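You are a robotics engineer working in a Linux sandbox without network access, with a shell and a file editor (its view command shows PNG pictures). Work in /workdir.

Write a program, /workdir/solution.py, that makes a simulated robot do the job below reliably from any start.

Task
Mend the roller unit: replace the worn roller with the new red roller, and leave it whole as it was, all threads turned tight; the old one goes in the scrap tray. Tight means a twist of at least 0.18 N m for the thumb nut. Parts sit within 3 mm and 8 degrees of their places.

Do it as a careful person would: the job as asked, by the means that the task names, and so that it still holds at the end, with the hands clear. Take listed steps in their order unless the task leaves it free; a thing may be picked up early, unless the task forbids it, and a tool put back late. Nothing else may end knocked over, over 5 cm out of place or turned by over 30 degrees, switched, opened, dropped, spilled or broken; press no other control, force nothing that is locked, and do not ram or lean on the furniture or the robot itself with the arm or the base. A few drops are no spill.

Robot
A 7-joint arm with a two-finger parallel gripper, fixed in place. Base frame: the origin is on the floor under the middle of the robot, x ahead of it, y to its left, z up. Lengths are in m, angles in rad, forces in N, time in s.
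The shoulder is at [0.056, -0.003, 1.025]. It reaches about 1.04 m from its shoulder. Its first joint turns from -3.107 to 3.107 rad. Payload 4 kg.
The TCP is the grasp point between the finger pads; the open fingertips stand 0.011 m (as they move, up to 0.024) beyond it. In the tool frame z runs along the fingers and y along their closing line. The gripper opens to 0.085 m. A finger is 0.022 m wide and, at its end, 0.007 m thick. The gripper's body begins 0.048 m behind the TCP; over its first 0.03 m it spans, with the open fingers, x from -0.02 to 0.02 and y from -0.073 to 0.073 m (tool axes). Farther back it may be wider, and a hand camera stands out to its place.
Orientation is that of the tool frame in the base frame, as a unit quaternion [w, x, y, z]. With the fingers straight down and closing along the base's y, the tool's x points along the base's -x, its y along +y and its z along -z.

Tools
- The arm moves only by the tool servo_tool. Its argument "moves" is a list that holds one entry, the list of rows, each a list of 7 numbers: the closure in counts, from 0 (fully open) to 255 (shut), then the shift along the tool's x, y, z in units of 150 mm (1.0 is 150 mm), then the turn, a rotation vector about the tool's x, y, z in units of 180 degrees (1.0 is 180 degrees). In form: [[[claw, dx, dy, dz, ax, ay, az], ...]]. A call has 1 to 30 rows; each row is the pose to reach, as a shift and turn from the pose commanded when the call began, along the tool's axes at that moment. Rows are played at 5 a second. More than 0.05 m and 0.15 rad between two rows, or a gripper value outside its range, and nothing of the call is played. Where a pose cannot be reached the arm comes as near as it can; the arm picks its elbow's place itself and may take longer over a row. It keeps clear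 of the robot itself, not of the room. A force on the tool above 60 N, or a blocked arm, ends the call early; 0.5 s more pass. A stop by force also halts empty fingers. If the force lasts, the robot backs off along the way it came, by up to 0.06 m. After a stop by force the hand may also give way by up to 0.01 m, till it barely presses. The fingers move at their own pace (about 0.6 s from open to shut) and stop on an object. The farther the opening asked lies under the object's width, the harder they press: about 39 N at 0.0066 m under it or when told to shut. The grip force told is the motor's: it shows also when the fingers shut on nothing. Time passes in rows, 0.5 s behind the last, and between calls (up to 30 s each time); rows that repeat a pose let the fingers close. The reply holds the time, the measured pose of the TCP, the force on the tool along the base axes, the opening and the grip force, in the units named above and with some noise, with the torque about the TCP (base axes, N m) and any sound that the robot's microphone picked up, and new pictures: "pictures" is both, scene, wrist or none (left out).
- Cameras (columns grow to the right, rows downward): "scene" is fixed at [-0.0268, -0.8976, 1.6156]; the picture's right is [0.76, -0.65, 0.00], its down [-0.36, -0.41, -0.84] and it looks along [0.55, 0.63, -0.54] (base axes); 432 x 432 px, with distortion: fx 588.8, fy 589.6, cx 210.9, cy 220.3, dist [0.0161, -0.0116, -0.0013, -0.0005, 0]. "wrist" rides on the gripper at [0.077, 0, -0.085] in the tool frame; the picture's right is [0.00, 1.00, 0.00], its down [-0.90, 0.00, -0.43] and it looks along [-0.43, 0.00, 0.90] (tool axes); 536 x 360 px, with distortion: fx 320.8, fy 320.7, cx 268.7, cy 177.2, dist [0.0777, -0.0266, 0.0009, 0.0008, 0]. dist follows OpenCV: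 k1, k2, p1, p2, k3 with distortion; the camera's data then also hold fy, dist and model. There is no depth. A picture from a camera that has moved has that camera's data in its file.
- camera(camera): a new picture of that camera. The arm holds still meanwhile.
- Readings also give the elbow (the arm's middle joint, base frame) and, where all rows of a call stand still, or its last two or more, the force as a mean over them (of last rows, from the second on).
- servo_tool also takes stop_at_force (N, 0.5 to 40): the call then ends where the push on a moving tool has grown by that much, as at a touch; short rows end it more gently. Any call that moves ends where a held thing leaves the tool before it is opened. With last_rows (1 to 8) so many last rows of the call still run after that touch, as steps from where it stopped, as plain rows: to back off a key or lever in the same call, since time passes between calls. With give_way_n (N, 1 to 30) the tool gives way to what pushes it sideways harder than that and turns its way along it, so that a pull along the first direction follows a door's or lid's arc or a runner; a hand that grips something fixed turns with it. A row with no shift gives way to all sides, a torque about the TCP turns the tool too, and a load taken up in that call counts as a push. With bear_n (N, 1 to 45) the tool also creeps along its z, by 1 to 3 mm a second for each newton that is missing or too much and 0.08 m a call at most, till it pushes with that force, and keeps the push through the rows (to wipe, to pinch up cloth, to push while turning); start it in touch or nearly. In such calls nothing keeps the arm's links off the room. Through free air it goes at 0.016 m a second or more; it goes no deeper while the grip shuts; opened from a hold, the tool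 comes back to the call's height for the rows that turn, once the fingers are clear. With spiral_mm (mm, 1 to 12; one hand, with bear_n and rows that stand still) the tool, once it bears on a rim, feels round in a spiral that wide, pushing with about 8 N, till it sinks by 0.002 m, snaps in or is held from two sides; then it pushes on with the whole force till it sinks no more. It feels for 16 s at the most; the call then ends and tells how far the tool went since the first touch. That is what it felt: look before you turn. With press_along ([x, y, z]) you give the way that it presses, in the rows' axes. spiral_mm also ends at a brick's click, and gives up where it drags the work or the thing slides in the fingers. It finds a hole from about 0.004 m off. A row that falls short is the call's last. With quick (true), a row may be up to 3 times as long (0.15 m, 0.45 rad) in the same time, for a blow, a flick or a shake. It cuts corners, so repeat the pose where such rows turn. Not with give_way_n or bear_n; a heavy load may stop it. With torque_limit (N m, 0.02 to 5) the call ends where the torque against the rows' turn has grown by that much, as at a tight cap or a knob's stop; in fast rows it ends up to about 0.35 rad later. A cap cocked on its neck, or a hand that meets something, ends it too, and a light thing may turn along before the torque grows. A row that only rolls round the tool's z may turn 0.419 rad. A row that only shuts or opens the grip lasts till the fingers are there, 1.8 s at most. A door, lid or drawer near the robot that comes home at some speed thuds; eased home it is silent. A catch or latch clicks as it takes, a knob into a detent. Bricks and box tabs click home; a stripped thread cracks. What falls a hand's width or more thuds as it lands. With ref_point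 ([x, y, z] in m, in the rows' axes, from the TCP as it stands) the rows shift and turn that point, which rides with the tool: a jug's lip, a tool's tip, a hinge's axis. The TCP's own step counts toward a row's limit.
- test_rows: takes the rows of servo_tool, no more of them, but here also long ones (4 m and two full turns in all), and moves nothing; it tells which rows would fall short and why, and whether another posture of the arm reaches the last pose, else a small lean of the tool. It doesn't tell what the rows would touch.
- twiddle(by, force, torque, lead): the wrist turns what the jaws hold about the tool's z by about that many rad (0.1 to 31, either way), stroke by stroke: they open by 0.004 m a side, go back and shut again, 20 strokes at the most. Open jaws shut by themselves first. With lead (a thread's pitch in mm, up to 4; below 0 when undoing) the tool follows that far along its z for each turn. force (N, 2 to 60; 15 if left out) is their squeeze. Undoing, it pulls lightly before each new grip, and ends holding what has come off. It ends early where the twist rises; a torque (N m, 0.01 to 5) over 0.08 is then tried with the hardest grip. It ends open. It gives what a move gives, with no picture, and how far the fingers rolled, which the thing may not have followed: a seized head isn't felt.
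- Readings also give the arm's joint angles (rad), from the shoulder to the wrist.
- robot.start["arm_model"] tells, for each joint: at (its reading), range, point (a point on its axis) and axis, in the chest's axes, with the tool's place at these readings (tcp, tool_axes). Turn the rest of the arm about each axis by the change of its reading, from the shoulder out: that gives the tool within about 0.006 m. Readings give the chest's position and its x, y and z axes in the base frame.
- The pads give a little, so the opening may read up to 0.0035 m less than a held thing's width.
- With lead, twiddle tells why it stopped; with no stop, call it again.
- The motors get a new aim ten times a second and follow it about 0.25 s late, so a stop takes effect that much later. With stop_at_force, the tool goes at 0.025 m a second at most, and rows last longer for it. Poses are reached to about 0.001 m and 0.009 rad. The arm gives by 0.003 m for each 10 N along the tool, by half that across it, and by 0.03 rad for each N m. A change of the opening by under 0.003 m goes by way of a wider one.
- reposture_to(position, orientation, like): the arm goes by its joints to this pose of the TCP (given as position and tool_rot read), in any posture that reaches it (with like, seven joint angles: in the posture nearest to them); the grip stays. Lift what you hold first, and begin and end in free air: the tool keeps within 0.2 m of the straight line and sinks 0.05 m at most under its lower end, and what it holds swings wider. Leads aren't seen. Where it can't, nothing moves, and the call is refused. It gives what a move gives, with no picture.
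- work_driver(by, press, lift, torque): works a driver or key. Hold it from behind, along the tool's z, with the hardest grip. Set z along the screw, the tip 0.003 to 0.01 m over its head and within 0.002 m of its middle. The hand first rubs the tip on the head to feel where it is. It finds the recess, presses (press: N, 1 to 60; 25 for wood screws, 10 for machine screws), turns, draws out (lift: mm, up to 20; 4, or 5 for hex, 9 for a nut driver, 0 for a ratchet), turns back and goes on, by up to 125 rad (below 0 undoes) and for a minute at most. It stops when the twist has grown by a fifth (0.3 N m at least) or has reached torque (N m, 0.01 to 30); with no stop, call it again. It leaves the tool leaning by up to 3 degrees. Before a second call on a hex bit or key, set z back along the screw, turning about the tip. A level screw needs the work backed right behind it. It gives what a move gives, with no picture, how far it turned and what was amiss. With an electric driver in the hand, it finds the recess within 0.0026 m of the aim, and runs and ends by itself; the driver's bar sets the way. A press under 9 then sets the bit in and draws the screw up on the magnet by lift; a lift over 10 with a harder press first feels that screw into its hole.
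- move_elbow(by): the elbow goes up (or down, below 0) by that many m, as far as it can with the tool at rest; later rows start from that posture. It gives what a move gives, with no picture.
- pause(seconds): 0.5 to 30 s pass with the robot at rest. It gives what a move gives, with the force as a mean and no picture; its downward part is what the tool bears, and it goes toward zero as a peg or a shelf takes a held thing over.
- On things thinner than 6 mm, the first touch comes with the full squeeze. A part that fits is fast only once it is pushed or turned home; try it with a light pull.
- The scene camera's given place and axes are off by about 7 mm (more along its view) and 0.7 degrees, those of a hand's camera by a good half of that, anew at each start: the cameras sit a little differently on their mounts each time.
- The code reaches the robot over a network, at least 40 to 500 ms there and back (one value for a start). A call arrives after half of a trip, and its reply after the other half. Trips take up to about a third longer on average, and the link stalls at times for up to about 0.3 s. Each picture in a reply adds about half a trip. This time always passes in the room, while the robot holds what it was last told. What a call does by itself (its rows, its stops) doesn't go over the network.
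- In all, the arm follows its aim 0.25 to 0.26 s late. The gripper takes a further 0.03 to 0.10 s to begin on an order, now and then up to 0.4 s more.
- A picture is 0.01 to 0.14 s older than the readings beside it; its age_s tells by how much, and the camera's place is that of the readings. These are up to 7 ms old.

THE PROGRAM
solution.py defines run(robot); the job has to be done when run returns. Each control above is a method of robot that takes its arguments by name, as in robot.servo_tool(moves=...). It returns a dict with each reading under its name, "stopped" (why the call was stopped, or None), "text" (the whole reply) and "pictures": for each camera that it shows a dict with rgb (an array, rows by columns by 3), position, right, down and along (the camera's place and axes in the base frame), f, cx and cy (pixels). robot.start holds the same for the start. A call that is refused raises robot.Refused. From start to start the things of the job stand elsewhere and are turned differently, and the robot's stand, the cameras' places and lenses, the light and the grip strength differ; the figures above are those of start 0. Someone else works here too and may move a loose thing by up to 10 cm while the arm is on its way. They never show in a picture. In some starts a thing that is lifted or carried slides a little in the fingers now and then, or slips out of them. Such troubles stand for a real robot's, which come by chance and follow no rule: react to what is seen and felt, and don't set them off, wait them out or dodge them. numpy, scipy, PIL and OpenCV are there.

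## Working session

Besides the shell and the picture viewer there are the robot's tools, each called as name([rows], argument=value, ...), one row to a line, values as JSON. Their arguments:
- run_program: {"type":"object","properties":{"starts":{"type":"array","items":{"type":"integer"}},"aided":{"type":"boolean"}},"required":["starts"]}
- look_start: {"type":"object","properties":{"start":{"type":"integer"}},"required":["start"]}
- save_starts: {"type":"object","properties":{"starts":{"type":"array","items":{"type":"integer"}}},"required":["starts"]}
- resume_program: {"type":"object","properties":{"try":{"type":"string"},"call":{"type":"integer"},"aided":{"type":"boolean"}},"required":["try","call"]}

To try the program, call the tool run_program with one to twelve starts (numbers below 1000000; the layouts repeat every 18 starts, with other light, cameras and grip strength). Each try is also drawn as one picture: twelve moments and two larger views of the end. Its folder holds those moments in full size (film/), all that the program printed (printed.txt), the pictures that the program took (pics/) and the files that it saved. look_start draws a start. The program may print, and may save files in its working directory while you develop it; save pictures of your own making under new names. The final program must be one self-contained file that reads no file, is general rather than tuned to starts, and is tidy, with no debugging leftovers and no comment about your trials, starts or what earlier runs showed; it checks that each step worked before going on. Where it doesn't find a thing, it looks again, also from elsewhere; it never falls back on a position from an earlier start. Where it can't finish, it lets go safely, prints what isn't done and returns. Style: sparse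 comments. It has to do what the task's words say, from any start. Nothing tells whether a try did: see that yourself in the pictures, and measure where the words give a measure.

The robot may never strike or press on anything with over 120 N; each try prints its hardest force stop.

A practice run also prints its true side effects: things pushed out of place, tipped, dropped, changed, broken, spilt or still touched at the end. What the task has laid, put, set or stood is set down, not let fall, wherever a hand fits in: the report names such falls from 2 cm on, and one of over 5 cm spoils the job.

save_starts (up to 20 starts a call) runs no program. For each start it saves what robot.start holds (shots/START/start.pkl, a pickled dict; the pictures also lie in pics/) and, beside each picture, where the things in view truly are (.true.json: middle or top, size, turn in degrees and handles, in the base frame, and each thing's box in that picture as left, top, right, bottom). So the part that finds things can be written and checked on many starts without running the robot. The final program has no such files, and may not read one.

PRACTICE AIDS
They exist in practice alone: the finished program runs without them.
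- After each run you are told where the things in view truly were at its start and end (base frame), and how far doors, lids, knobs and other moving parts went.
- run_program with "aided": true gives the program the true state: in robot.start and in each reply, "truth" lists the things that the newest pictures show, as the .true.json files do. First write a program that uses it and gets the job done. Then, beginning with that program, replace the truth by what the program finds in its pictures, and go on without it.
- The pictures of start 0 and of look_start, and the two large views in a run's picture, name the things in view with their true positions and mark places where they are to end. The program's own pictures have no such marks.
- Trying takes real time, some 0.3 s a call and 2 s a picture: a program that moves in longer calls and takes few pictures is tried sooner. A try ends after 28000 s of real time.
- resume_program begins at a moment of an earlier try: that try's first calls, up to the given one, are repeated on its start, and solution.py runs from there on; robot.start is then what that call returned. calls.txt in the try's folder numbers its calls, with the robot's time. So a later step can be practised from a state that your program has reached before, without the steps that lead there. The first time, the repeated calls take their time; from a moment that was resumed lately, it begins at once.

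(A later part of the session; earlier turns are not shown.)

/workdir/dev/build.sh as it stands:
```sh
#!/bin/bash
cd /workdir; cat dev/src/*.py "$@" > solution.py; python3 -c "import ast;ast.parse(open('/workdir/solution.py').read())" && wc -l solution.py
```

```bash
cd /workdir; sed -n 1,420p dev/src/5_job.py
```

```text
# ---------------------------------------------------------------- the job

BENCH_HEIGHT = 0.74     # a first guess; the bench is then felt
OVERHEAD = 0.38         # a height above all that stands on the bench
ATTEMPTS = 12
FOUND = 0.45            # evidence for a loose part
SURE = 0.8              # evidence for a long part that has tumbled
SEATED = 0.3            # evidence for a part on its studs, which hide some of it
TIGHT = 0.3             # N m; the task asks for 0.18 at least
PITCHES = (np.radians(-35), np.radians(55))     # as far as the hand leans near the bench
SWUNG = np.radians(120)


class Job:
    def __init__(self, robot):
        self.arm = Arm(robot)
        self.bench = Bench(BENCH_HEIGHT)
        self.nuts = [replace(NUT, name=f"{side} thumb nut", station=x, berth=(1.6 * x, 0.185))
                     for side, x in zip(("left", "right"), STUDS)]
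        self.sleeves = [replace(SLEEVE, name=f"{side} spacer sleeve", station=x, berth=(1.55 * x, 0.125))
                        for side, x in zip(("left", "right"), STUDS)]
        self.guard = replace(GUARD, berth=(0.0, 0.21))
        self.plate = replace(PLATE, berth=(0.0, 0.13))
        self.collar = replace(COLLAR, berth=(-0.14, 0.075))
        self.worn = replace(ROLLER, name="worn roller", colour="brown", berth=(0.0, 0.13))
        self.new = replace(ROLLER, berth=(0.0, 0.13))
        self.tray = replace(TRAY)
        self.bench.parts = [*self.nuts, *self.sleeves, self.guard, self.plate, self.collar,
                            self.worn, self.new, self.tray]
        self.carried, self.grip = None, None
        self.failed_grasps, self.failed_spots = [], []

    def steps(self):
        def strip(part):
            return f"take off the {part.name}", lambda: self.transfer(part, self.is_aside, self.park)

        def refit(part):
            return f"fit the {part.name}", lambda: self.transfer(part, self.is_seated, self.insert)

        def tighten(nut):
            return f"tighten the {nut.name}", lambda: self.tighten(nut)

        def discard():
            self.transfer(self.worn, self.is_in_tray, self.scrap)

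        return [("find the unit, the tray and the red roller", self.survey),
                *map(strip, [*self.nuts, self.guard, *self.sleeves, self.plate]),
                ("tell which roller is worn", self.find_worn), strip(self.collar),
                ("put the worn roller in the scrap tray", discard),
                *map(refit, [self.new, self.collar, self.plate, *self.sleeves[::-1], self.guard, *self.nuts[::-1]]),
                *map(tighten, self.nuts),
                ("check the finished unit", self.inspect), ("check the scrap tray", discard)]

    # ------------------------------------------------------------ getting about

    @property
    def held(self):
        return self.carried if self.arm.holding else None

    def hand_and_load(self):
        points = hand_points(max(self.arm.gap, self.arm.opening))
        return np.vstack([points, self.held.points(self.grip)]) if self.held else points

    def travel(self, goal):
        """Go to the goal, or as low over it as is safe, clearing everything on the way."""
        arm, bench = self.arm, self.bench
        if arm.strained:
            self.limber_up()
        start, end = arm.now, arm.state(goal)
        states, body = arm.route(start, end), self.hand_and_load()
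        points = np.array([arm.leaned(arm.pose_of(state)).out(body) for state in states])
        room = np.minimum(bench.headroom(points, 0.018, bench.obstacles(self.held)) - 0.008,
                          points[..., 2].min(1) - bench.level - 0.058)
        heights = states[:, 2] + np.maximum(-room, 0)
        lowest = heights[-1]
        heights = np.max([heights, np.r_[heights[1:], 0], np.r_[0, heights[:-1]]], axis=0)
        states[:, 2] = np.minimum(np.maximum.accumulate(heights), np.maximum.accumulate(heights[::-1])[::-1])
        if arm.follow([*states, np.r_[end[:2], lowest, end[3:]]], 0.022 if self.held else 0.03):
            arm.rise(0.02)
            raise Mishap("the hand met something on its way")

    def limber_up(self):
        arm, height = self.arm, self.bench.level + OVERHEAD
        with suppress(Strain):
            arm.rise(height - arm.pose.p[2])
        if arm.pose.p[2] > height - 0.05:
            with suppress(arm.robot.Refused):
                arm.unfold(height)

    def spread(self, opening):
        """Set the empty fingers, first rising clear of whatever they would meet as they open."""
        arm, bench = self.arm, self.bench
        room = bench.headroom(arm.pose.out(hand_points(opening)), 0.005, bench.obstacles())
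        if opening > arm.gap + 0.004 and room < 0:
            if arm.opening < arm.gap - 0.002:
                arm.fingers(arm.gap + 0.006)
            arm.rise(min(0.005 - room, 0.15))
        arm.fingers(opening)

    def view_from(self, position, yaw):
        self.travel(Pose(position, tool_axes(yaw)))
        return self.arm.look()

    def view_of_unit(self, x, y, z, turned=0.0):
        self.spread(WIDEST)
        return self.view_from(self.bench.unit.out([x, y, z]), self.bench.unit.heading + turned)

    def lower(self, goal, slack):
        """Sink towards the goal, slowly for the last of the slack. True if something is touched."""
        if self.arm.pose.p[2] > goal.p[2] + slack + 0.004 and self.arm.feel(goal.shifted(UP * slack), 4, 0.004):
            return True
        return self.arm.feel(goal, 3, 0.0015)

    # ------------------------------------------------------------ the survey

    def survey(self):
        arm, bench = self.arm, self.bench
        arm.fingers(WIDEST)
        arm.unfold(bench.level + OVERHEAD)
        views = []
        for x, yaw in ((0.55, PI / 2), (0.66, 1.5 * PI)):
            for y in np.linspace(0.3, -0.42, 5) * np.sin(yaw):
                arm.follow([arm.state(Pose(vec(x, y, bench.level + OVERHEAD), tool_axes(yaw)))], 0.035)
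                views.append(arm.look())
            if self.find_unit(views) and self.find_loose(self.tray, views):
                break
        else:
            raise Trouble("the roller unit or the scrap tray is not to be seen")
        self.find_loose(self.new, views)
        bench.chart(views, bench.obstacles())
        self.feel_bench()
        views += self.calibrate(views)
        for part in (self.tray, self.new):
            self.find_loose(part, views)
        bench.bare[:] = False
        bench.chart(views, bench.obstacles())
        if not self.new.pose:
            self.new.pose, self.new.lost = bench.unit, True
            self.locate(self.new)

    def on_bare_bench(self, view, part, pose):
        """Tells a thing on the bench from its picture on the leaflet."""
        return view.share("bench", pose.out(part.contour(0.02))) > 0.4

    def find_unit(self, views):
        bench, found = self.bench, []
        footprint = replace(GUARD, size=(0.129, 0.04, 0))
        for view in views:
            below = vec(*view.cam.p[:2], bench.level + GUARD.seat)
            for _, pose in sightings(view, self.guard, below + lattice(0.4, 0.004), 0.004)[:3]:
                rough = Pose(pose.p - UP * GUARD.seat, spin(pose.heading % PI))
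                score, unit = view.align(unit_outline, rough, lattice(0.012, 0.001), np.linspace(-0.03, 0.03, 5))
                if score > 0.4 and self.on_bare_bench(view, footprint, unit):
                    found.append((score * view.sees(unit.out(footprint.contour(0))).mean(), unit))
        if found:
            self.place_unit(max(found, key=lambda item: item[0])[1])
        return bool(found)

    def place_unit(self, unit):
        bench = self.bench
        bench.unit = unit
        bench.fixed = [Box(unit, *corners) for corners in FRAME + [block(0.012, 0.012, 0.085, x) for x in SHAFTS]]
        for part in (*self.nuts, *self.sleeves, self.guard, self.plate):
            part.pose = bench.seat(part)

    def find_loose(self, part, views):
        step, found = 0.008, []
        for view in views:
            places = self.bench.places(part, view.cam.p, 0.45, step)
            places = places[places[:, 2] < self.bench.level + 0.001]
            for score, pose in sightings(view, part, places, step, self.bench.obstacles(part))[:3]:
                if score > FOUND and self.on_bare_bench(view, part, pose):
                    found.append((score * view.sees(pose.out(part.contour(0))).mean(), pose))
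        if found:
            part.pose = max(found, key=lambda item: item[0])[1]
        return bool(found)

    def feel_bench(self):
        arm, bench = self.arm, self.bench
        axes = tool_axes(bench.unit.heading)
        probe = Pose(UP * fingertip(0), axes)
        goal = probe.shifted(self.free_spot(self.sleeves[0], [(ORIGIN, [Grasp(probe, 0.0, 0.03)])])[0])
        arm.fingers(SHUT)
        self.travel(goal)
        if not self.lower(goal.shifted(-UP * 0.015), 0.025):
            raise Trouble("the bench is not where it seemed to be")
        arm.stay(8, bear_n=3)
        bench.level = arm.pose.p[2] - fingertip(0)
        arm.rise(0.06)

    def calibrate(self, earlier):
        """Views from all round give the unit's place and the error of the camera's mount."""
        bench = self.bench
        unit = Pose(vec(*bench.unit.p[:2], bench.level), bench.unit.R)
        views = [self.view_of_unit(*place) for place in ((-0.05, 0, 0.2), (0.088, 0, 0.165), (0, 0.02, 0.19, PI / 2),
                                                         (-0.088, 0, 0.165, PI), (0.05, 0, 0.2, PI))]
        mount = np.zeros(6)
        for _ in range(2):
            seen = [view.align(unit_outline, unit, lattice(0.016, 0.0006), np.linspace(-0.03, 0.03, 7))[1]
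                    for view in views]
            slopes = np.vstack([np.c_[np.eye(2), -view.cam.R[:2]] for view in views] + [0.1 * np.eye(5)[2:]])
            shifts = np.concatenate([(pose.p - unit.p)[:2] for pose in seen] + [np.zeros(3)])
            solved = np.linalg.lstsq(slopes, shifts, rcond=None)[0]
            mount[:3] += solved[2:]
            unit = Pose(unit.p + vec(*solved[:2], 0), spin(np.median([pose.heading for pose in seen])))
            unit = fit(views, unit_outline, unit, (0.01, 0.01, 0.0003, 1e-6, 1e-6, 0.03),
                       reaches=(6, 4, 2.5, 1.5, 1.5), mount=mount)
            if min(view.support(unit_outline, unit) for view in views) > 0.7:
                break
        else:
            raise Trouble("the views of the unit do not agree")
        self.arm.eye *= Pose(mount[:3], turn(mount[3:]))
        for view in earlier:
            view.correct(mount)
        bench.level = unit.p[2]
        self.place_unit(unit)
        return views

    def find_worn(self):
        bench = self.bench
        for place in ((0.02, 0, 0.17), (-0.02, 0, 0.17, PI), (0, 0.02, 0.17, PI / 2)):
            view = self.view_of_unit(*place)
            rim = circle(0.0135, self.worn.seat + self.worn.size[2])[:, :3]
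            brown = [view.share("brown", bench.unit.out(rim + vec(x, 0, 0))) for x in SHAFTS]
            if max(brown) > 0.5 and max(brown) - sorted(brown)[1] > 0.25:
                break
        else:
            raise Trouble("no roller looks worn")
        station = SHAFTS[int(np.argmax(brown))]
        del bench.fixed[len(FRAME) + SHAFTS.index(station)]
        self.worn.station = self.new.station = self.collar.station = station
        self.worn.pose, self.collar.pose = bench.seat(self.worn), bench.seat(self.collar)

    # ------------------------------------------------------------ finding a part

    def over_seat(self, part, within=0.003):
        seat = self.bench.seat(part)
        return part.upright and norm((part.pose.p - seat.p)[:2]) < within and part.pose.p[2] > seat.p[2] - 0.004

    def is_seated(self, part):
        return self.over_seat(part) and part.pose.p[2] < self.bench.seat(part).p[2] + 0.0015

    def is_aside(self, part):
        away = Box(self.bench.unit, *BASE).plan_distance(part.points(part.pose)).min()
        return part.upright and away > 0.02 and part.pose.p[2] < self.bench.level + 0.002

    def is_in_tray(self, part):
        return (np.abs(self.tray.pose.into(part.pose.out(UP * part.middle))) < vec(0.06, 0.045, 0.035)).all()

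    def locate(self, part):
        """Bring the part's pose up to date."""
        if part.round or (part.upright and not part.lost):
            if self.over_seat(part, 0.03) and self.see_on_studs(part):
                return
            if not part.lost and not self.over_seat(part) and self.see_loose(part, part.pose):
                return
        part.lost = True
        search = self.search_small if part.round else self.search_long
        if not search(part, self.bench.search_spots(part.pose.p)):
            raise Trouble(f"the {part.name} is not to be found")

    def lookouts(self, spot, height, turns):
        arm, back = self.arm, spin(self.arm.middle_yaw(spot))[:, 0]
        for turned in turns:
            axes = tool_axes(self.bench.unit.heading + turned)
            goals = [arm.leaned(Pose(spot + UP * height + back * k, axes)) for k in (0.0, 0.05, 0.1)]
            for goal in list(filter(arm.reaches, goals))[:1]:
                with suppress(Mishap):
                    self.spread(WIDEST)
                    self.travel(goal)
                view = arm.look()
                self.bench.chart([view])
                yield view

    def search_small(self, part, spots):
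        """On the bench it lies flat, but on the unit it may be caught at any angle."""
        bench, obstacles = self.bench, self.bench.obstacles(part)
        for k, spot in enumerate(spots):
            by_unit, views = Box(bench.unit, *BASE).plan_distance(spot) < 0.06, []
            for view in self.lookouts(spot, 0.2, (0, PI / 2, PI) if by_unit or k == 0 else (PI * (k % 2),)):
                views.append(view)
                for score, pose in sightings(view, part, bench.places(part, spot, 0.3, 0.008), 0.008, obstacles)[:2]:
                    if score > 0.75 * FOUND and self.see_loose(part, pose):
                        return True
            if len(views) > 1:
                score, pose = tumbled(views, part, spot, obstacles)
                if score > 0.75 * FOUND and self.see_loose(part, pose):
                    return True
            if k == 0 and by_unit and self.see_on_studs(part):
                return True
        return False

    def search_long(self, part, spots):
        """The farther the search has gone, the less it takes to be convinced."""
        bench, turns, found = self.bench, [0, PI / 2, PI], []
        for k, spot in enumerate(spots):
            for _ in range(2):
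                views = list(self.lookouts(spot, 0.22, turns))
                turns.reverse()
                if len(views) < 2:
                    break
                found.append(tumbled(views, part, spot, bench.obstacles(part)))
                score, pose = found[-1]
                if not 0.75 * FOUND < score < SURE or norm((pose.p - spot)[:2]) < 0.04:
                    break
                spot = vec(*pose.p[:2], bench.level)
            score, pose = max(found, key=lambda item: item[0], default=(0.0, None))
            if score >= max(SURE - 0.025 * k, 0.55):
                if abs(pose.R[2, 2]) > 0.999:
                    underside = pose.p[2] - part.settled(pose, 0.0).p[2]
                    pose = part.settled(pose, bench.level if underside < bench.level + 0.003 else underside)
                part.pose = pose
                if not self.over_seat(part) or self.see_on_studs(part):
                    part.lost = False
                    return True
                found.clear()
        return False

    def see_on_studs(self, part):
        """Look whether the part sits on its studs, at its seat or anywhere above it."""
        seat = self.bench.seat(part)
        rises = np.outer(np.arange(0, self.stud_top(part) - part.seat + 0.002, 0.0005), UP)
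        self.spread(part.width + 0.014)
        for turned in (0, PI):
            self.travel(Grasp.of(part, seat, seat.heading + turned).pose.shifted(UP * 0.035))
            view = self.arm.look()
            rough = [view.align(part.outline, seat.shifted(shift), rises) for shift in lattice(0.0008, 0.0007)]
            pose = max(rough, key=lambda item: item[0] - 3 * (item[1].p[2] - seat.p[2]))[1]
            pose = fit([view], part.outline, Pose(vec(*seat.p[:2], pose.p[2]), seat.R),
                       (0.0002, 0.0002, 0.002, 1e-5, 1e-5, 0.003))
            if evidence(view, part, pose) > SEATED:
                # Play on the studs looks like a small change of height.
                part.pose, part.lost = pose if part.is_nut or pose.p[2] > seat.p[2] + 0.0035 else seat, False
                return True
        return False

    def stud_top(self, part):
        return SHAFT_TOP if part.round and part.station in SHAFTS else STUD_TOP

    def see_loose(self, part, guess):
        """Look closely at the place where a loose part is thought to be."""
        bench, obstacles = self.bench, self.bench.obstacles(part)
        for last in (False, False, True):
            grasp = self.choose_grasp(part, guess)
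            if grasp is None:
                return False
            self.spread(max(grasp.opening, 0.04))
            self.travel(grasp.pose.shifted(UP * 0.03))
            view = self.arm.look()
            pose = view.align(part.outline, guess, lattice(0.005, 0.0006), blockers=obstacles)[1]
            pose = fit([view], part.outline, pose, SLIDING, blockers=obstacles)
            found = [(evidence(view, part, pose, obstacles), pose)]
            if found[0][0] < 0.72 or part.lost:
                step = 0.008 if part.round else 0.004
                found += sightings(view, part, bench.places(part, guess.p, 0.025, step), step, obstacles)
            score, pose = max(found, key=lambda item: item[0])
            if score < (FOUND if part.round else 0.55):
                return False
            if (norm(pose.p - guess.p) < 0.008 and pose.R[:, 2] @ guess.R[:, 2] > 0.95) or (last and score > 0.55):
                part.pose, part.lost = pose, False
                return True
            guess = pose
        return False

    # ------------------------------------------------------------ picking up

    def ways_to_grip(self, part, pose):
        """Each as drawback, yaw, pitch, width and hold."""
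        heading = self.bench.unit.heading
        if part.round and part.on_side(pose):
            across, along = part.width, part.size[2]
            return [(0.2 * (k % 2 == 0) + 2 * abs(askew), pose.heading + k * PI / 2 + askew, 0.0,
                     (across if k % 2 else along) + (along if k % 2 else across) * abs(np.sin(askew)), None)
                    for k, askew in product(range(4), (0, -0.3, 0.3))]
        if part.round:
            # A nut is best gripped as the wrist will hold it at the stud.
            usual = heading + PI * part.is_nut
            return [(0.05 * abs(a) + 3 * abs(spin(usual + a)[:, 1] @ pose.R[:, 2]), usual + a, 0.0, part.width, None)
                    for a in np.arange(-12, 12) * PI / 12]
        half_width, thickness = part.blocks[0][1][1:]
        if pose.R[2, 2] > 0.99:
            holds = [(0.0, part.width, None)]
        elif part.on_side(pose):
            # The upper edge of the flange, beside the handle or the lips.
            width = thickness + 0.016 * abs(pose.R[2, 2])
            edge = vec(0, half_width - 0.005, thickness / 2)
            holds = [(5 * abs(x), width, edge + (x, 0, 0)) for x in (-0.066, 0.066, -0.08, 0.08)]
        else:
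            holds = [(5 * abs(x), 2 * half_width, vec(x, 0, thickness / 2)) for x in (0, -0.035, 0.035, -0.07, 0.07)]
        slope = np.arcsin(pose.R[2, 0])
        return [(drawback + 0.05 * abs(wrap(pose.heading + a - heading)), pose.heading + a, -slope * np.cos(a), *hold)
                for (drawback, *hold), a in product(holds, (0, PI))]

    def choose_grasp(self, part, pose):
        """The plainest grasp that keeps clear of the neighbours, else the one that comes nearest to it."""
        obstacles = self.bench.obstacles(part)
        # Drawback, margin round the hand, spare opening, and how much higher than usual.
        squeezes = ((0, 0.008, 0.014, 0), (0.3, 0.003, 0.011, 0), (0.8, 0.001, 0.006, 0), (1.6, 0.001, 0.006, 0.003))
        options = product(self.ways_to_grip(part, pose), squeezes, np.arange(-5, 8) * 0.12)
        best = None
        for (_, yaw, pitch, width, at), (_, margin, spare, higher), lean in sorted(
                options, key=lambda option: option[0][0] + option[1][0] + 2 * abs(option[2])):
            grasp = Grasp.of(part, pose, yaw, np.clip(pitch + lean, -1, 1), width, spare, higher, at)
            if self.arm.works_at(grasp.pose) and not any(map(grasp.is_like, self.failed_grasps)):
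                grasp.room = self.bench.headroom(grasp.points(), margin, obstacles)
                if grasp.room > 0:
                    return grasp
                if best is None or grasp.room > best.room:
                    best = grasp
        return best

    def close_on(self, part, grasp):
        arm = self.arm
        self.spread(grasp.opening)
        if norm((arm.pose.p - grasp.pose.p)[:2]) > 0.004 or norm(rotvec_of(arm.pose.R.T @ grasp.pose.R)) > 0.05:
            self.travel(grasp.pose)
        self.failed_grasps.append(grasp)
        if arm.feel(grasp.pose.shifted(UP * 0.001), 6, 0.004):
            arm.rise(0.03)
            raise Mishap("the fingers met something on the way down")
```

```bash
cd /workdir; sed -n 420,830p dev/src/5_job.py
```

```text
            raise Mishap("the fingers met something on the way down")
        arm.settle(grasp.pose)
        arm.fingers(SHUT)
        if arm.gap < (0.002 if part.on_side(part.pose) else 0.5 * grasp.width):
            arm.fingers(grasp.opening)
            arm.rise(0.03)
            raise Mishap("the fingers did not close on it")
        self.failed_grasps.clear()
        self.take_hold(part, grasp)

    def take_hold(self, part, grasp):
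        """Note how the part sits in the fingers, which square it up as they shut."""
        pose, closing = part.pose, grasp.pose.R[:, 1]
        if not part.on_side(pose):
            pose = Pose(pose.p, pose.R @ spin(np.sign(pose.R[2, 2]) * (yaw_of(grasp.pose.R) - pose.heading)))
        face = max([*pose.R.T, *-pose.R.T], key=lambda axis: axis @ closing)
        pin = np.cross(face, closing)
        axes = turn(pin / np.sinc(np.arcsin(norm(pin)) / PI)) @ pose.R
        pivot = pose.out(UP * part.middle) if part.round else grasp.pinch
        part.pose = Pose(pivot - axes @ pose.into(pivot), axes)
        self.carried, self.grip = part, grasp.pose.inverse() * part.pose
        self.grip.p += (grasp.pose.p - self.arm.pose.p) @ grasp.pose.R * vec(1, 0, 1)
        self.arm.holding = self.arm.gap

    def pick(self, part):
        bench = self.bench
        if not self.over_seat(part):
            grasp = self.choose_grasp(part, part.pose)
            if grasp is None:
                raise Trouble(f"the {part.name} is out of reach")
            if grasp.room < 0 and not part.round and self.draw_clear(part, grasp):
                raise Mishap("it lay too close to its neighbours to be gripped")
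            self.close_on(part, grasp)
            load = part.points(part.pose)
            return self.lift(max(0.02, 0.008 - bench.headroom(load, 0.006, bench.obstacles(part))))
        if part.is_nut:
            self.unscrew(part)
        else:
            self.close_on(part, Grasp.of(part, part.pose, bench.unit.heading))
        self.lift(bench.level + self.stud_top(part) + 0.008 - (self.arm.pose * self.grip).p[2])

    def draw_clear(self, part, grasp):
        """Press the fingertips on a long part, and slide it to where this grasp has room."""
        arm, bench, obstacles = self.arm, self.bench, self.bench.obstacles(part)
        body, hand = part.points(part.pose), grasp.points()
        if body[:, 2].min() > bench.level + 0.008:
            return False
        shifts = (shift for shift in lattice(0.08, 0.01) if bench.headroom(hand + shift, 0.012, obstacles) > 0
                  and bench.headroom(body + shift + UP * 0.006, 0.003, obstacles) > 0)
        presses = []
        for pitch, side in product((0.0, -0.2, -0.4), (-1, 1)):
            yaw = part.pose.heading + side * PI / 2
            top = vec(*part.pose.p[:2], body[:, 2].max()) - spin(yaw)[:, 0] * 0.3 * part.size[1]
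            presses.append(Grasp(Pose(top, tool_axes(yaw)), 0.02, 0.02, 0.0).moved(top, pitch))
        presses = (press.pose for press in presses
                   if arm.works_at(press.pose) and bench.headroom(press.points(), 0.003, obstacles) > 0)
        shift, press = next(shifts, None), next(presses, None)
        if shift is None or press is None:
            return False
        self.spread(0.02)
        self.travel(press)
        part.lost = True
        if self.lower(press.shifted(-UP * (np.ptp(body[:, 2]) - 0.002)), 0.03):
            arm.stay(3, bear_n=5)
            arm.play([(k * shift @ arm.aim.R, np.zeros(3)) for k in np.linspace(0, 1, 30)], bear_n=5)
        arm.rise(0.04)
        return True

    def lift(self, height):
        start = self.arm.pose
        for force in (8, 12, 16):
            if not self.arm.feel(start.shifted(UP * height), force, 0.004):
                return
        self.arm.feel(start, 5)
        self.arm.fingers(self.arm.gap + 0.012)
        raise Mishap("it does not lift off")

    # ------------------------------------------------------------ setting down

    def free_spot(self, part, ways):
        """The spot nearest the part's berth with room for one of the ways, each a rest and its grasps; and that way."""
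        bench, obstacles = self.bench, self.bench.obstacles(part)
        # The parts that are fitted again must leave the hand room as well.
        obstacles.append(Box(bench.unit, *block(0.104, 0.03, 0.126)))
        ways = [(k, part.points(rest) + UP * 0.001, grasps, np.vstack([grasp.points() for grasp in grasps]))
                for k, (rest, grasps) in enumerate(ways)]
        spots = bench.unit.out([*part.berth, 0]) + lattice(0.8, 0.0125)
        for spot, (k, body, grasps, hand) in product(spots[bench.bare_around(spots) > 0.04], ways):
            if (all(norm(spot - other) > 0.06 for other in self.failed_spots)
                    and Box(bench.unit, *BASE).plan_distance(body + spot).min() > 0.028
                    and all(self.arm.works_at(grasp.pose.shifted(spot), 0.04) for grasp in grasps)
                    and bench.headroom(body + spot, 0.02, obstacles) > 0
                    and bench.headroom(hand + spot, 0.012, obstacles) > -0.001):
                return spot, k
        raise Trouble(f"there is no room for the {part.name}")

    def set_down(self, part, goal, level, slack=0.018):
        """Lower the held part at the goal till it rests, and let go. False if something is in the way."""
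        arm = self.arm
        self.travel(goal)
        goal = goal.shifted(UP * (level - goal.out(self.hand_and_load())[:, 2].min()))
        touched = self.lower(goal.shifted(-UP * 0.008), 0.018)
        if not touched or arm.pose.p[2] > goal.p[2] + slack:
            arm.rise(0.03)
            return False
        self.let_go(part, level)
        return True

    def let_go(self, part, level):
        arm = self.arm
        part.lost = not part.round and not part.upright
        part.pose = part.settled(arm.pose * self.grip, level)
        arm.fingers(arm.gap + 0.012)
        height = part.points(part.pose)[:, 2].max() + 0.01 - arm.pose.out(UP * fingertip(0))[2]
        upward = UP - arm.pose.R[:, 1] * arm.pose.R[2, 1]
        arm.feel(arm.pose.shifted(max(0.025, height) * upward / upward[2]), 20, 0.005)

    def park(self, part):
        """Set the held part down near its berth, where there is room for what it needs next."""
        bench, ways = self.bench, []
        flat = part.settled(part.pose, 0.0)
        tip = spin(-flat.heading) @ flat.R
        if part.on_side(flat) and not part.round:
            # Set down leaning this far, it tips upright.
            tip = turn([0.7, 0, 0])
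        for turned in np.linspace(0, 2 * PI, 2 if part.upright else 24, endpoint=False):
            rest = part.rested(spin(bench.unit.heading + turned) @ tip)
            hand = rest * self.grip.inverse()
            sunk = min(0.0, hand.out(hand_points(self.arm.gap))[:, 2].min())
            grasp = Grasp(hand.shifted(-UP * sunk), self.arm.gap, self.arm.gap + 0.014)
            ways += [(rest, [grasp, *after]) for after in self.next_moves(part, part.settled(rest, 0.0))]
        ways.sort(key=lambda way: abs(wrap(yaw_of(way[1][0].pose.R) - self.arm.now[3])))
        for slack in (0.012, 0.018, 0.04):
            try:
                spot, k = self.free_spot(part, ways)
            except Trouble:
                # Any open spot will do for a change of grip.
                spot, k = self.free_spot(part, [(rest, grasps[:1]) for rest, grasps in ways])
            self.failed_spots.append(spot)
            if self.set_down(part, ways[k][1][0].pose.shifted(spot), bench.level, slack):
                return self.failed_spots.clear()
        raise Trouble(f"the {part.name} cannot be set down")

    # ------------------------------------------------------------ righting a fallen part

    def next_moves(self, part, pose):
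        """Ways to pick up a part that stands, or to turn one that does not; each is a series of grasps."""
        yaws, square = pose.heading + vec(0, PI), self.bench.unit.heading + np.arange(4) * PI / 2
        if pose.R[2, 2] > 0.99:
            return [[Grasp.of(part, pose, yaw)] for yaw in (square[::2] if part.round else yaws)]
        if not part.round:
            return [self.somersault(part, pose, yaw) for yaw in yaws if pose.R[2, 2] < -0.99]
        # A quarter turn: it is gripped with the hand leaning one way, and set down with it leaning the other.
        return [[Grasp.of(part, pose, yaw, pitch) for pitch in PITCHES[::sense]]
                for sense, yaw in product((1, -1), yaws + PI / 2 if part.on_side(pose) else square)
                if not part.is_nut or (turn(spin(yaw)[:, 1] * sense * PI / 2) @ pose.R)[2, 2] > -0.5]

    def somersault(self, part, pose, yaw):
        """Held by one end, a long part swings past the vertical, then pivots in the fingers to lie right side up."""
        ahead, hold, pitch = spin(yaw)[:, 0], 0.085, PITCHES[1]
        end = vec(hold * np.sign(ahead @ pose.R[:, 0]), 0, 0.002)
        first = Grasp.of(part, pose, yaw, pitch, 2 * part.size[1], at=end)
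        foot, lever = vec(*pose.p[:2], part.underside(pose)), hold + part.size[0]
        grasps = [first]
        for k in np.linspace(0, 1, 7):
            swing = k * SWUNG
            pinch = foot + ahead * (hold * np.cos(swing) + 0.06 * k) + UP * (0.035 + lever * np.sin(swing))
            grasps.append(first.moved(pinch, pitch - swing))
        toe = pinch - lever * (ahead * np.cos(SWUNG) + UP * np.sin(SWUNG)) - UP * 0.035
        for k in np.linspace(0, 1, 9):
            # The far end trails along the bench.
            swing = SWUNG + k * (PI - np.arcsin((first.depth + 0.003) / lever) - SWUNG)
            pinch = toe + ahead * (lever * np.cos(swing) - 0.02 * k) + UP * lever * np.sin(swing)
            grasps.append(first.moved(pinch, (pitch - SWUNG) * (1 - k)))
        return grasps

    def stand_up(self, part):
        arm, bench, obstacles = self.arm, self.bench, self.bench.obstacles(part)
        body = part.points(part.pose)
        in_the_open = body[:, 2].min() < bench.level + 0.003 and bench.headroom(body + UP * 0.004, 0.012, obstacles) > 0
        for grasps in self.next_moves(part, part.pose) if in_the_open else ():
            if (not any(map(grasps[0].is_like, self.failed_grasps))
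                    and all(arm.works_at(grasp.pose) and bench.headroom(grasp.points(), 0.006, obstacles) > 0
                            for grasp in grasps)):
                break
        else:
            self.pick(part)
            return self.park(part)
        self.close_on(part, grasps[0])
        self.lift(0.02)
        if part.round:
            if not self.set_down(part, grasps[1].pose, bench.level):
                raise Mishap("there is no room to stand it up")
            return
        if arm.follow([arm.state(grasp.pose) for grasp in grasps[1:8]], 0.015):
            raise Mishap("it met something as it swung")
        self.lower(grasps[8].pose, 0.02)
        arm.follow([arm.state(grasp.pose) for grasp in grasps[9:]], 0.005, stop_at_force=15)
        place = part.pose
        self.let_go(part, bench.level)
        part.pose = place

    # ------------------------------------------------------------ the scrap tray

    def find_tray(self):
        bench, tray = self.bench, self.tray
        self.spread(WIDEST)
        for x, y, turned in ((0, 0, 0), (-0.08, 0, 0), (0.08, 0, 0), (0, 0, PI), (0, 0.08, PI / 2)):
            view = self.view_from(tray.pose.p + bench.unit.R @ vec(x, y, 0.19), bench.unit.heading + turned)
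            found = sightings(view, tray, tray.pose.p + lattice(0.15, 0.008), 0.008, bench.fixed)
            if found and found[0][0] > FOUND and view.sees(found[0][1].out(tray.contour(0))).mean() > 0.7:
                tray.pose = found[0][1]
                return
        raise Trouble("the scrap tray is not to be found")

    def scrap(self, part):
        tray = self.tray.pose
        # The fingers open along the tray's length.
        yaws = [tray.heading + side * PI / 2 for side in (-1, 1)]
        yaw = min(yaws, key=lambda yaw: abs(wrap(yaw - self.arm.middle_yaw(tray.p))))
        goal = self.arm.leaned(Pose(tray.p + UP * 0.12, tool_axes(yaw))).shifted(-UP * 0.06)
        if not self.set_down(part, goal, self.bench.level + TRAY_FLOOR):
            raise Mishap("it does not go into the tray")

    # ------------------------------------------------------------ fitting

    def gauge(self, part):
        """Look how the part sits in the fingers. True if it has not slid."""
        arm = self.arm
        view, expected = arm.look(), arm.pose * self.grip
        tilt = 0.03 if part.size[0] > 0.015 else 0.002
        middle = Pose(UP * part.middle, np.eye(3))
        pose = view.align(part.outline, expected, np.outer(np.linspace(-0.008, 0.008, 65), arm.pose.R[:, 0]))[1]
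        pose = fit([view], part.outline, pose, (0.002, 0.0003, 0.0001, 0.002, tilt, 0.004), axes=arm.pose.R)
        slid = norm((pose * middle).p - (expected * middle).p)
        if evidence(view, part, pose) < SEATED or slid > 0.0015 or norm(rotvec_of(expected.R.T @ pose.R)) > 0.04:
            return False
        self.grip = arm.pose.inverse() * pose
        return True

    def insert(self, part):
        arm, bench = self.arm, self.bench
        if self.grip.R[2, 2] > -0.998 or arm.gap > part.width + 0.004:
            # A grip that would not do at the unit is changed by way of the bench.
            return self.park(part)
        seat = bench.seat(part)
        if part.is_nut:
            seat.R = spin(arm.middle_yaw(seat.p) + SWING)
        top = bench.level + self.stud_top(part)
        self.travel(seat * self.grip.inverse())
        if not self.gauge(part):
            raise Mishap("it has slid in the fingers")
        goal = seat * self.grip.inverse()
        arm.settle(goal.shifted(UP * (top + 0.004 - seat.p[2])))
        rest = THREAD_LENGTH if part.is_nut else 0.0
        for force in (5, 8, 11, 14):
            if force > 5 and (arm.pose * self.grip).p[2] > top - 0.003:
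                arm.stay(2, bear_n=8, spiral_mm=force / 3)
            arm.feel(goal.shifted(UP * (rest - 0.004)), force, 0.001 if part.is_nut else 0.002)
            if arm.pose.p[2] - goal.p[2] < rest + 0.002:
                break
        else:
            self.lift(top + 0.008 - (arm.pose * self.grip).p[2])
            raise Mishap("it does not go onto its studs")
        if part.is_nut:
            self.screw_on(part)
        else:
            arm.fingers(part.width + 0.014)
        part.pose = bench.seat(part)

    # ------------------------------------------------------------ the nuts

    def nut_comes_away(self):
        """A light pull: a nut on its thread stops the hand at once."""
        start = self.arm.pose
        self.arm.feel(start.shifted(UP * 0.009), 6, 0.001)
        return self.arm.pose.p[2] - start.p[2] > 0.006

    def nut_grasp(self, nut, side):
        seat = self.bench.seat(nut)
        pose = Pose(vec(*seat.p[:2], nut.pose.p[2]), seat.R)
        return Grasp.of(nut, pose, self.arm.middle_yaw(seat.p) + side * SWING)

    def wind_back(self, nut, side):
        """Let go of the nut, and turn the open hand to one end of the wrist's swing."""
        self.arm.holding = 0.0
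        self.arm.roll(self.arm.middle_yaw(nut.pose.p) + side * SWING, nut.width + 0.012)
        self.arm.follow([self.arm.state(self.nut_grasp(nut, side).pose)])

    def unscrew(self, nut):
        arm, rise = self.arm, THREAD_PITCH * SWING / PI
        highest = self.bench.seat(nut).p[2] + THREAD_LENGTH
        self.close_on(nut, self.nut_grasp(nut, -1))
        for _ in range(20):
            arm.roll(arm.middle_yaw(nut.pose.p) + SWING, SHUT, rise)
            if arm.gap < 0.8 * nut.width:
                raise Mishap("the fingers lost the nut")
            nut.pose.p[2] = min(nut.pose.p[2] + rise, highest)
            self.take_hold(nut, self.nut_grasp(nut, 1))
            if self.nut_comes_away():
                return
            self.wind_back(nut, -1)
        raise Trouble(f"the {nut.name} does not come off")

    def screw_on(self, nut):
        arm, sink = self.arm, THREAD_PITCH * SWING / PI
        seat, middle = self.bench.seat(nut), arm.middle_yaw(arm.pose.p)
        start = arm.pose
        for _ in range(3):
            arm.roll(middle - SWING, SHUT, bear_n=5, torque_limit=0.25)
            if not self.nut_comes_away():
                break
            arm.roll(middle + SWING, SHUT)
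            arm.settle(start.shifted(UP * 0.005))
            arm.feel(start.shifted(-UP * 0.003), 5, 0.001)
        else:
            raise Mishap("it does not take to its thread")
        nut.pose = seat.shifted(UP * (THREAD_LENGTH - sink))
        for _ in range(16):
            self.wind_back(nut, 1)
            if not arm.roll(middle - SWING, nut.width - 0.003, -sink, torque_limit=0.12):
                nut.pose.p[2] = max(nut.pose.p[2] - sink, seat.p[2])
            elif nut.pose.p[2] < seat.p[2] + 0.002:
                break
        arm.fingers(nut.width + 0.014)

    def tighten(self, nut):
        """Turn the nut till it resists with the full twist, and again from a fresh grip."""
        arm, grasp = self.arm, self.nut_grasp(nut, 0).pose
        self.spread(nut.width + 0.014)
        self.travel(grasp)
        if arm.feel(grasp, 6, 0.004):
            raise Trouble(f"the fingers do not go over the {nut.name}")
        firm = 0
        for _ in range(6):
            self.wind_back(nut, 0)
            arm.settle(grasp)
            stopped = arm.twiddle(by=6, force=15, torque=TIGHT, lead=1000 * THREAD_PITCH)
            firm = firm + 1 if "rose to the torque" in str(stopped) else 0
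            if firm == 2:
                return
        raise Trouble(f"the {nut.name} does not get tight")

    # ------------------------------------------------------------ putting it together

    def transfer(self, part, arrived, deliver):
        """Look, then do what the part needs next, till it is seen where it belongs."""
        fallen = False
        for _ in range(ATTEMPTS):
            try:
                if self.held:
                    self.park(part)
                if part is self.worn:
                    self.find_tray()
                self.locate(part)
                # A part that has fallen into place is still taken up and set down properly.
                if arrived(part) and not fallen:
                    return
                fallen = False
                if part.upright or deliver == self.scrap:
                    self.pick(part)
                    deliver(part)
                else:
                    self.stand_up(part)
            except Mishap as mishap:
                print(f"{part.name}: {mishap}")
                if isinstance(mishap, Slip):
                    part.pose, part.lost = Pose((self.arm.pose * self.grip).p, np.eye(3)), True
                    self.failed_spots.clear()
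                    fallen = True
        raise Trouble(f"the {part.name} did not get there in {ATTEMPTS} attempts")

    def inspect(self):
        for place in ((0, 0.02, 0.19, PI / 2), (0, 0, 0.2), (0, 0, 0.2, PI)):
            if self.view_of_unit(*place).support(unit_outline, self.bench.unit) > 0.6:
                return
        raise Trouble("the unit does not look as it did")

    def withdraw(self):
        """Set down whatever is held, and take the hand clear."""
        arm, setbacks = self.arm, suppress(Trouble, self.arm.robot.Refused)
        with setbacks:
            if self.held:
                self.park(self.held)
        with setbacks:
            if self.held:
                arm.feel(Pose(vec(*arm.pose.p[:2], self.bench.level), arm.pose.R), 3, 0.003)
        with setbacks:
            arm.fingers(max(arm.opening, min(arm.gap + 0.012, WIDEST)))
            arm.rise(max(0.0, self.bench.level + 0.25 - arm.pose.p[2]))


def run(robot):
    job = Job(robot)
    steps = job.steps()
    try:
        while steps:
            steps[0][1]()
            print("done:", steps.pop(0)[0])
    except (Trouble, robot.Refused) as trouble:
        print("Stopped:", trouble)
        print("Not done:", "; ".join(name for name, _ in steps))
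    job.withdraw()
```

```bash
cd /workdir; cp -r dev/src dev/src_v6; dev/build.sh; cp solution.py dev/clean_v6.py; awk 'length>120' solution.py | wc -l; grep -n "open(\|pickle\|truth\|harness" solution.py; python3 -m pyflakes solution.py 2>/dev/null
```

```text
1829 solution.py
0
```

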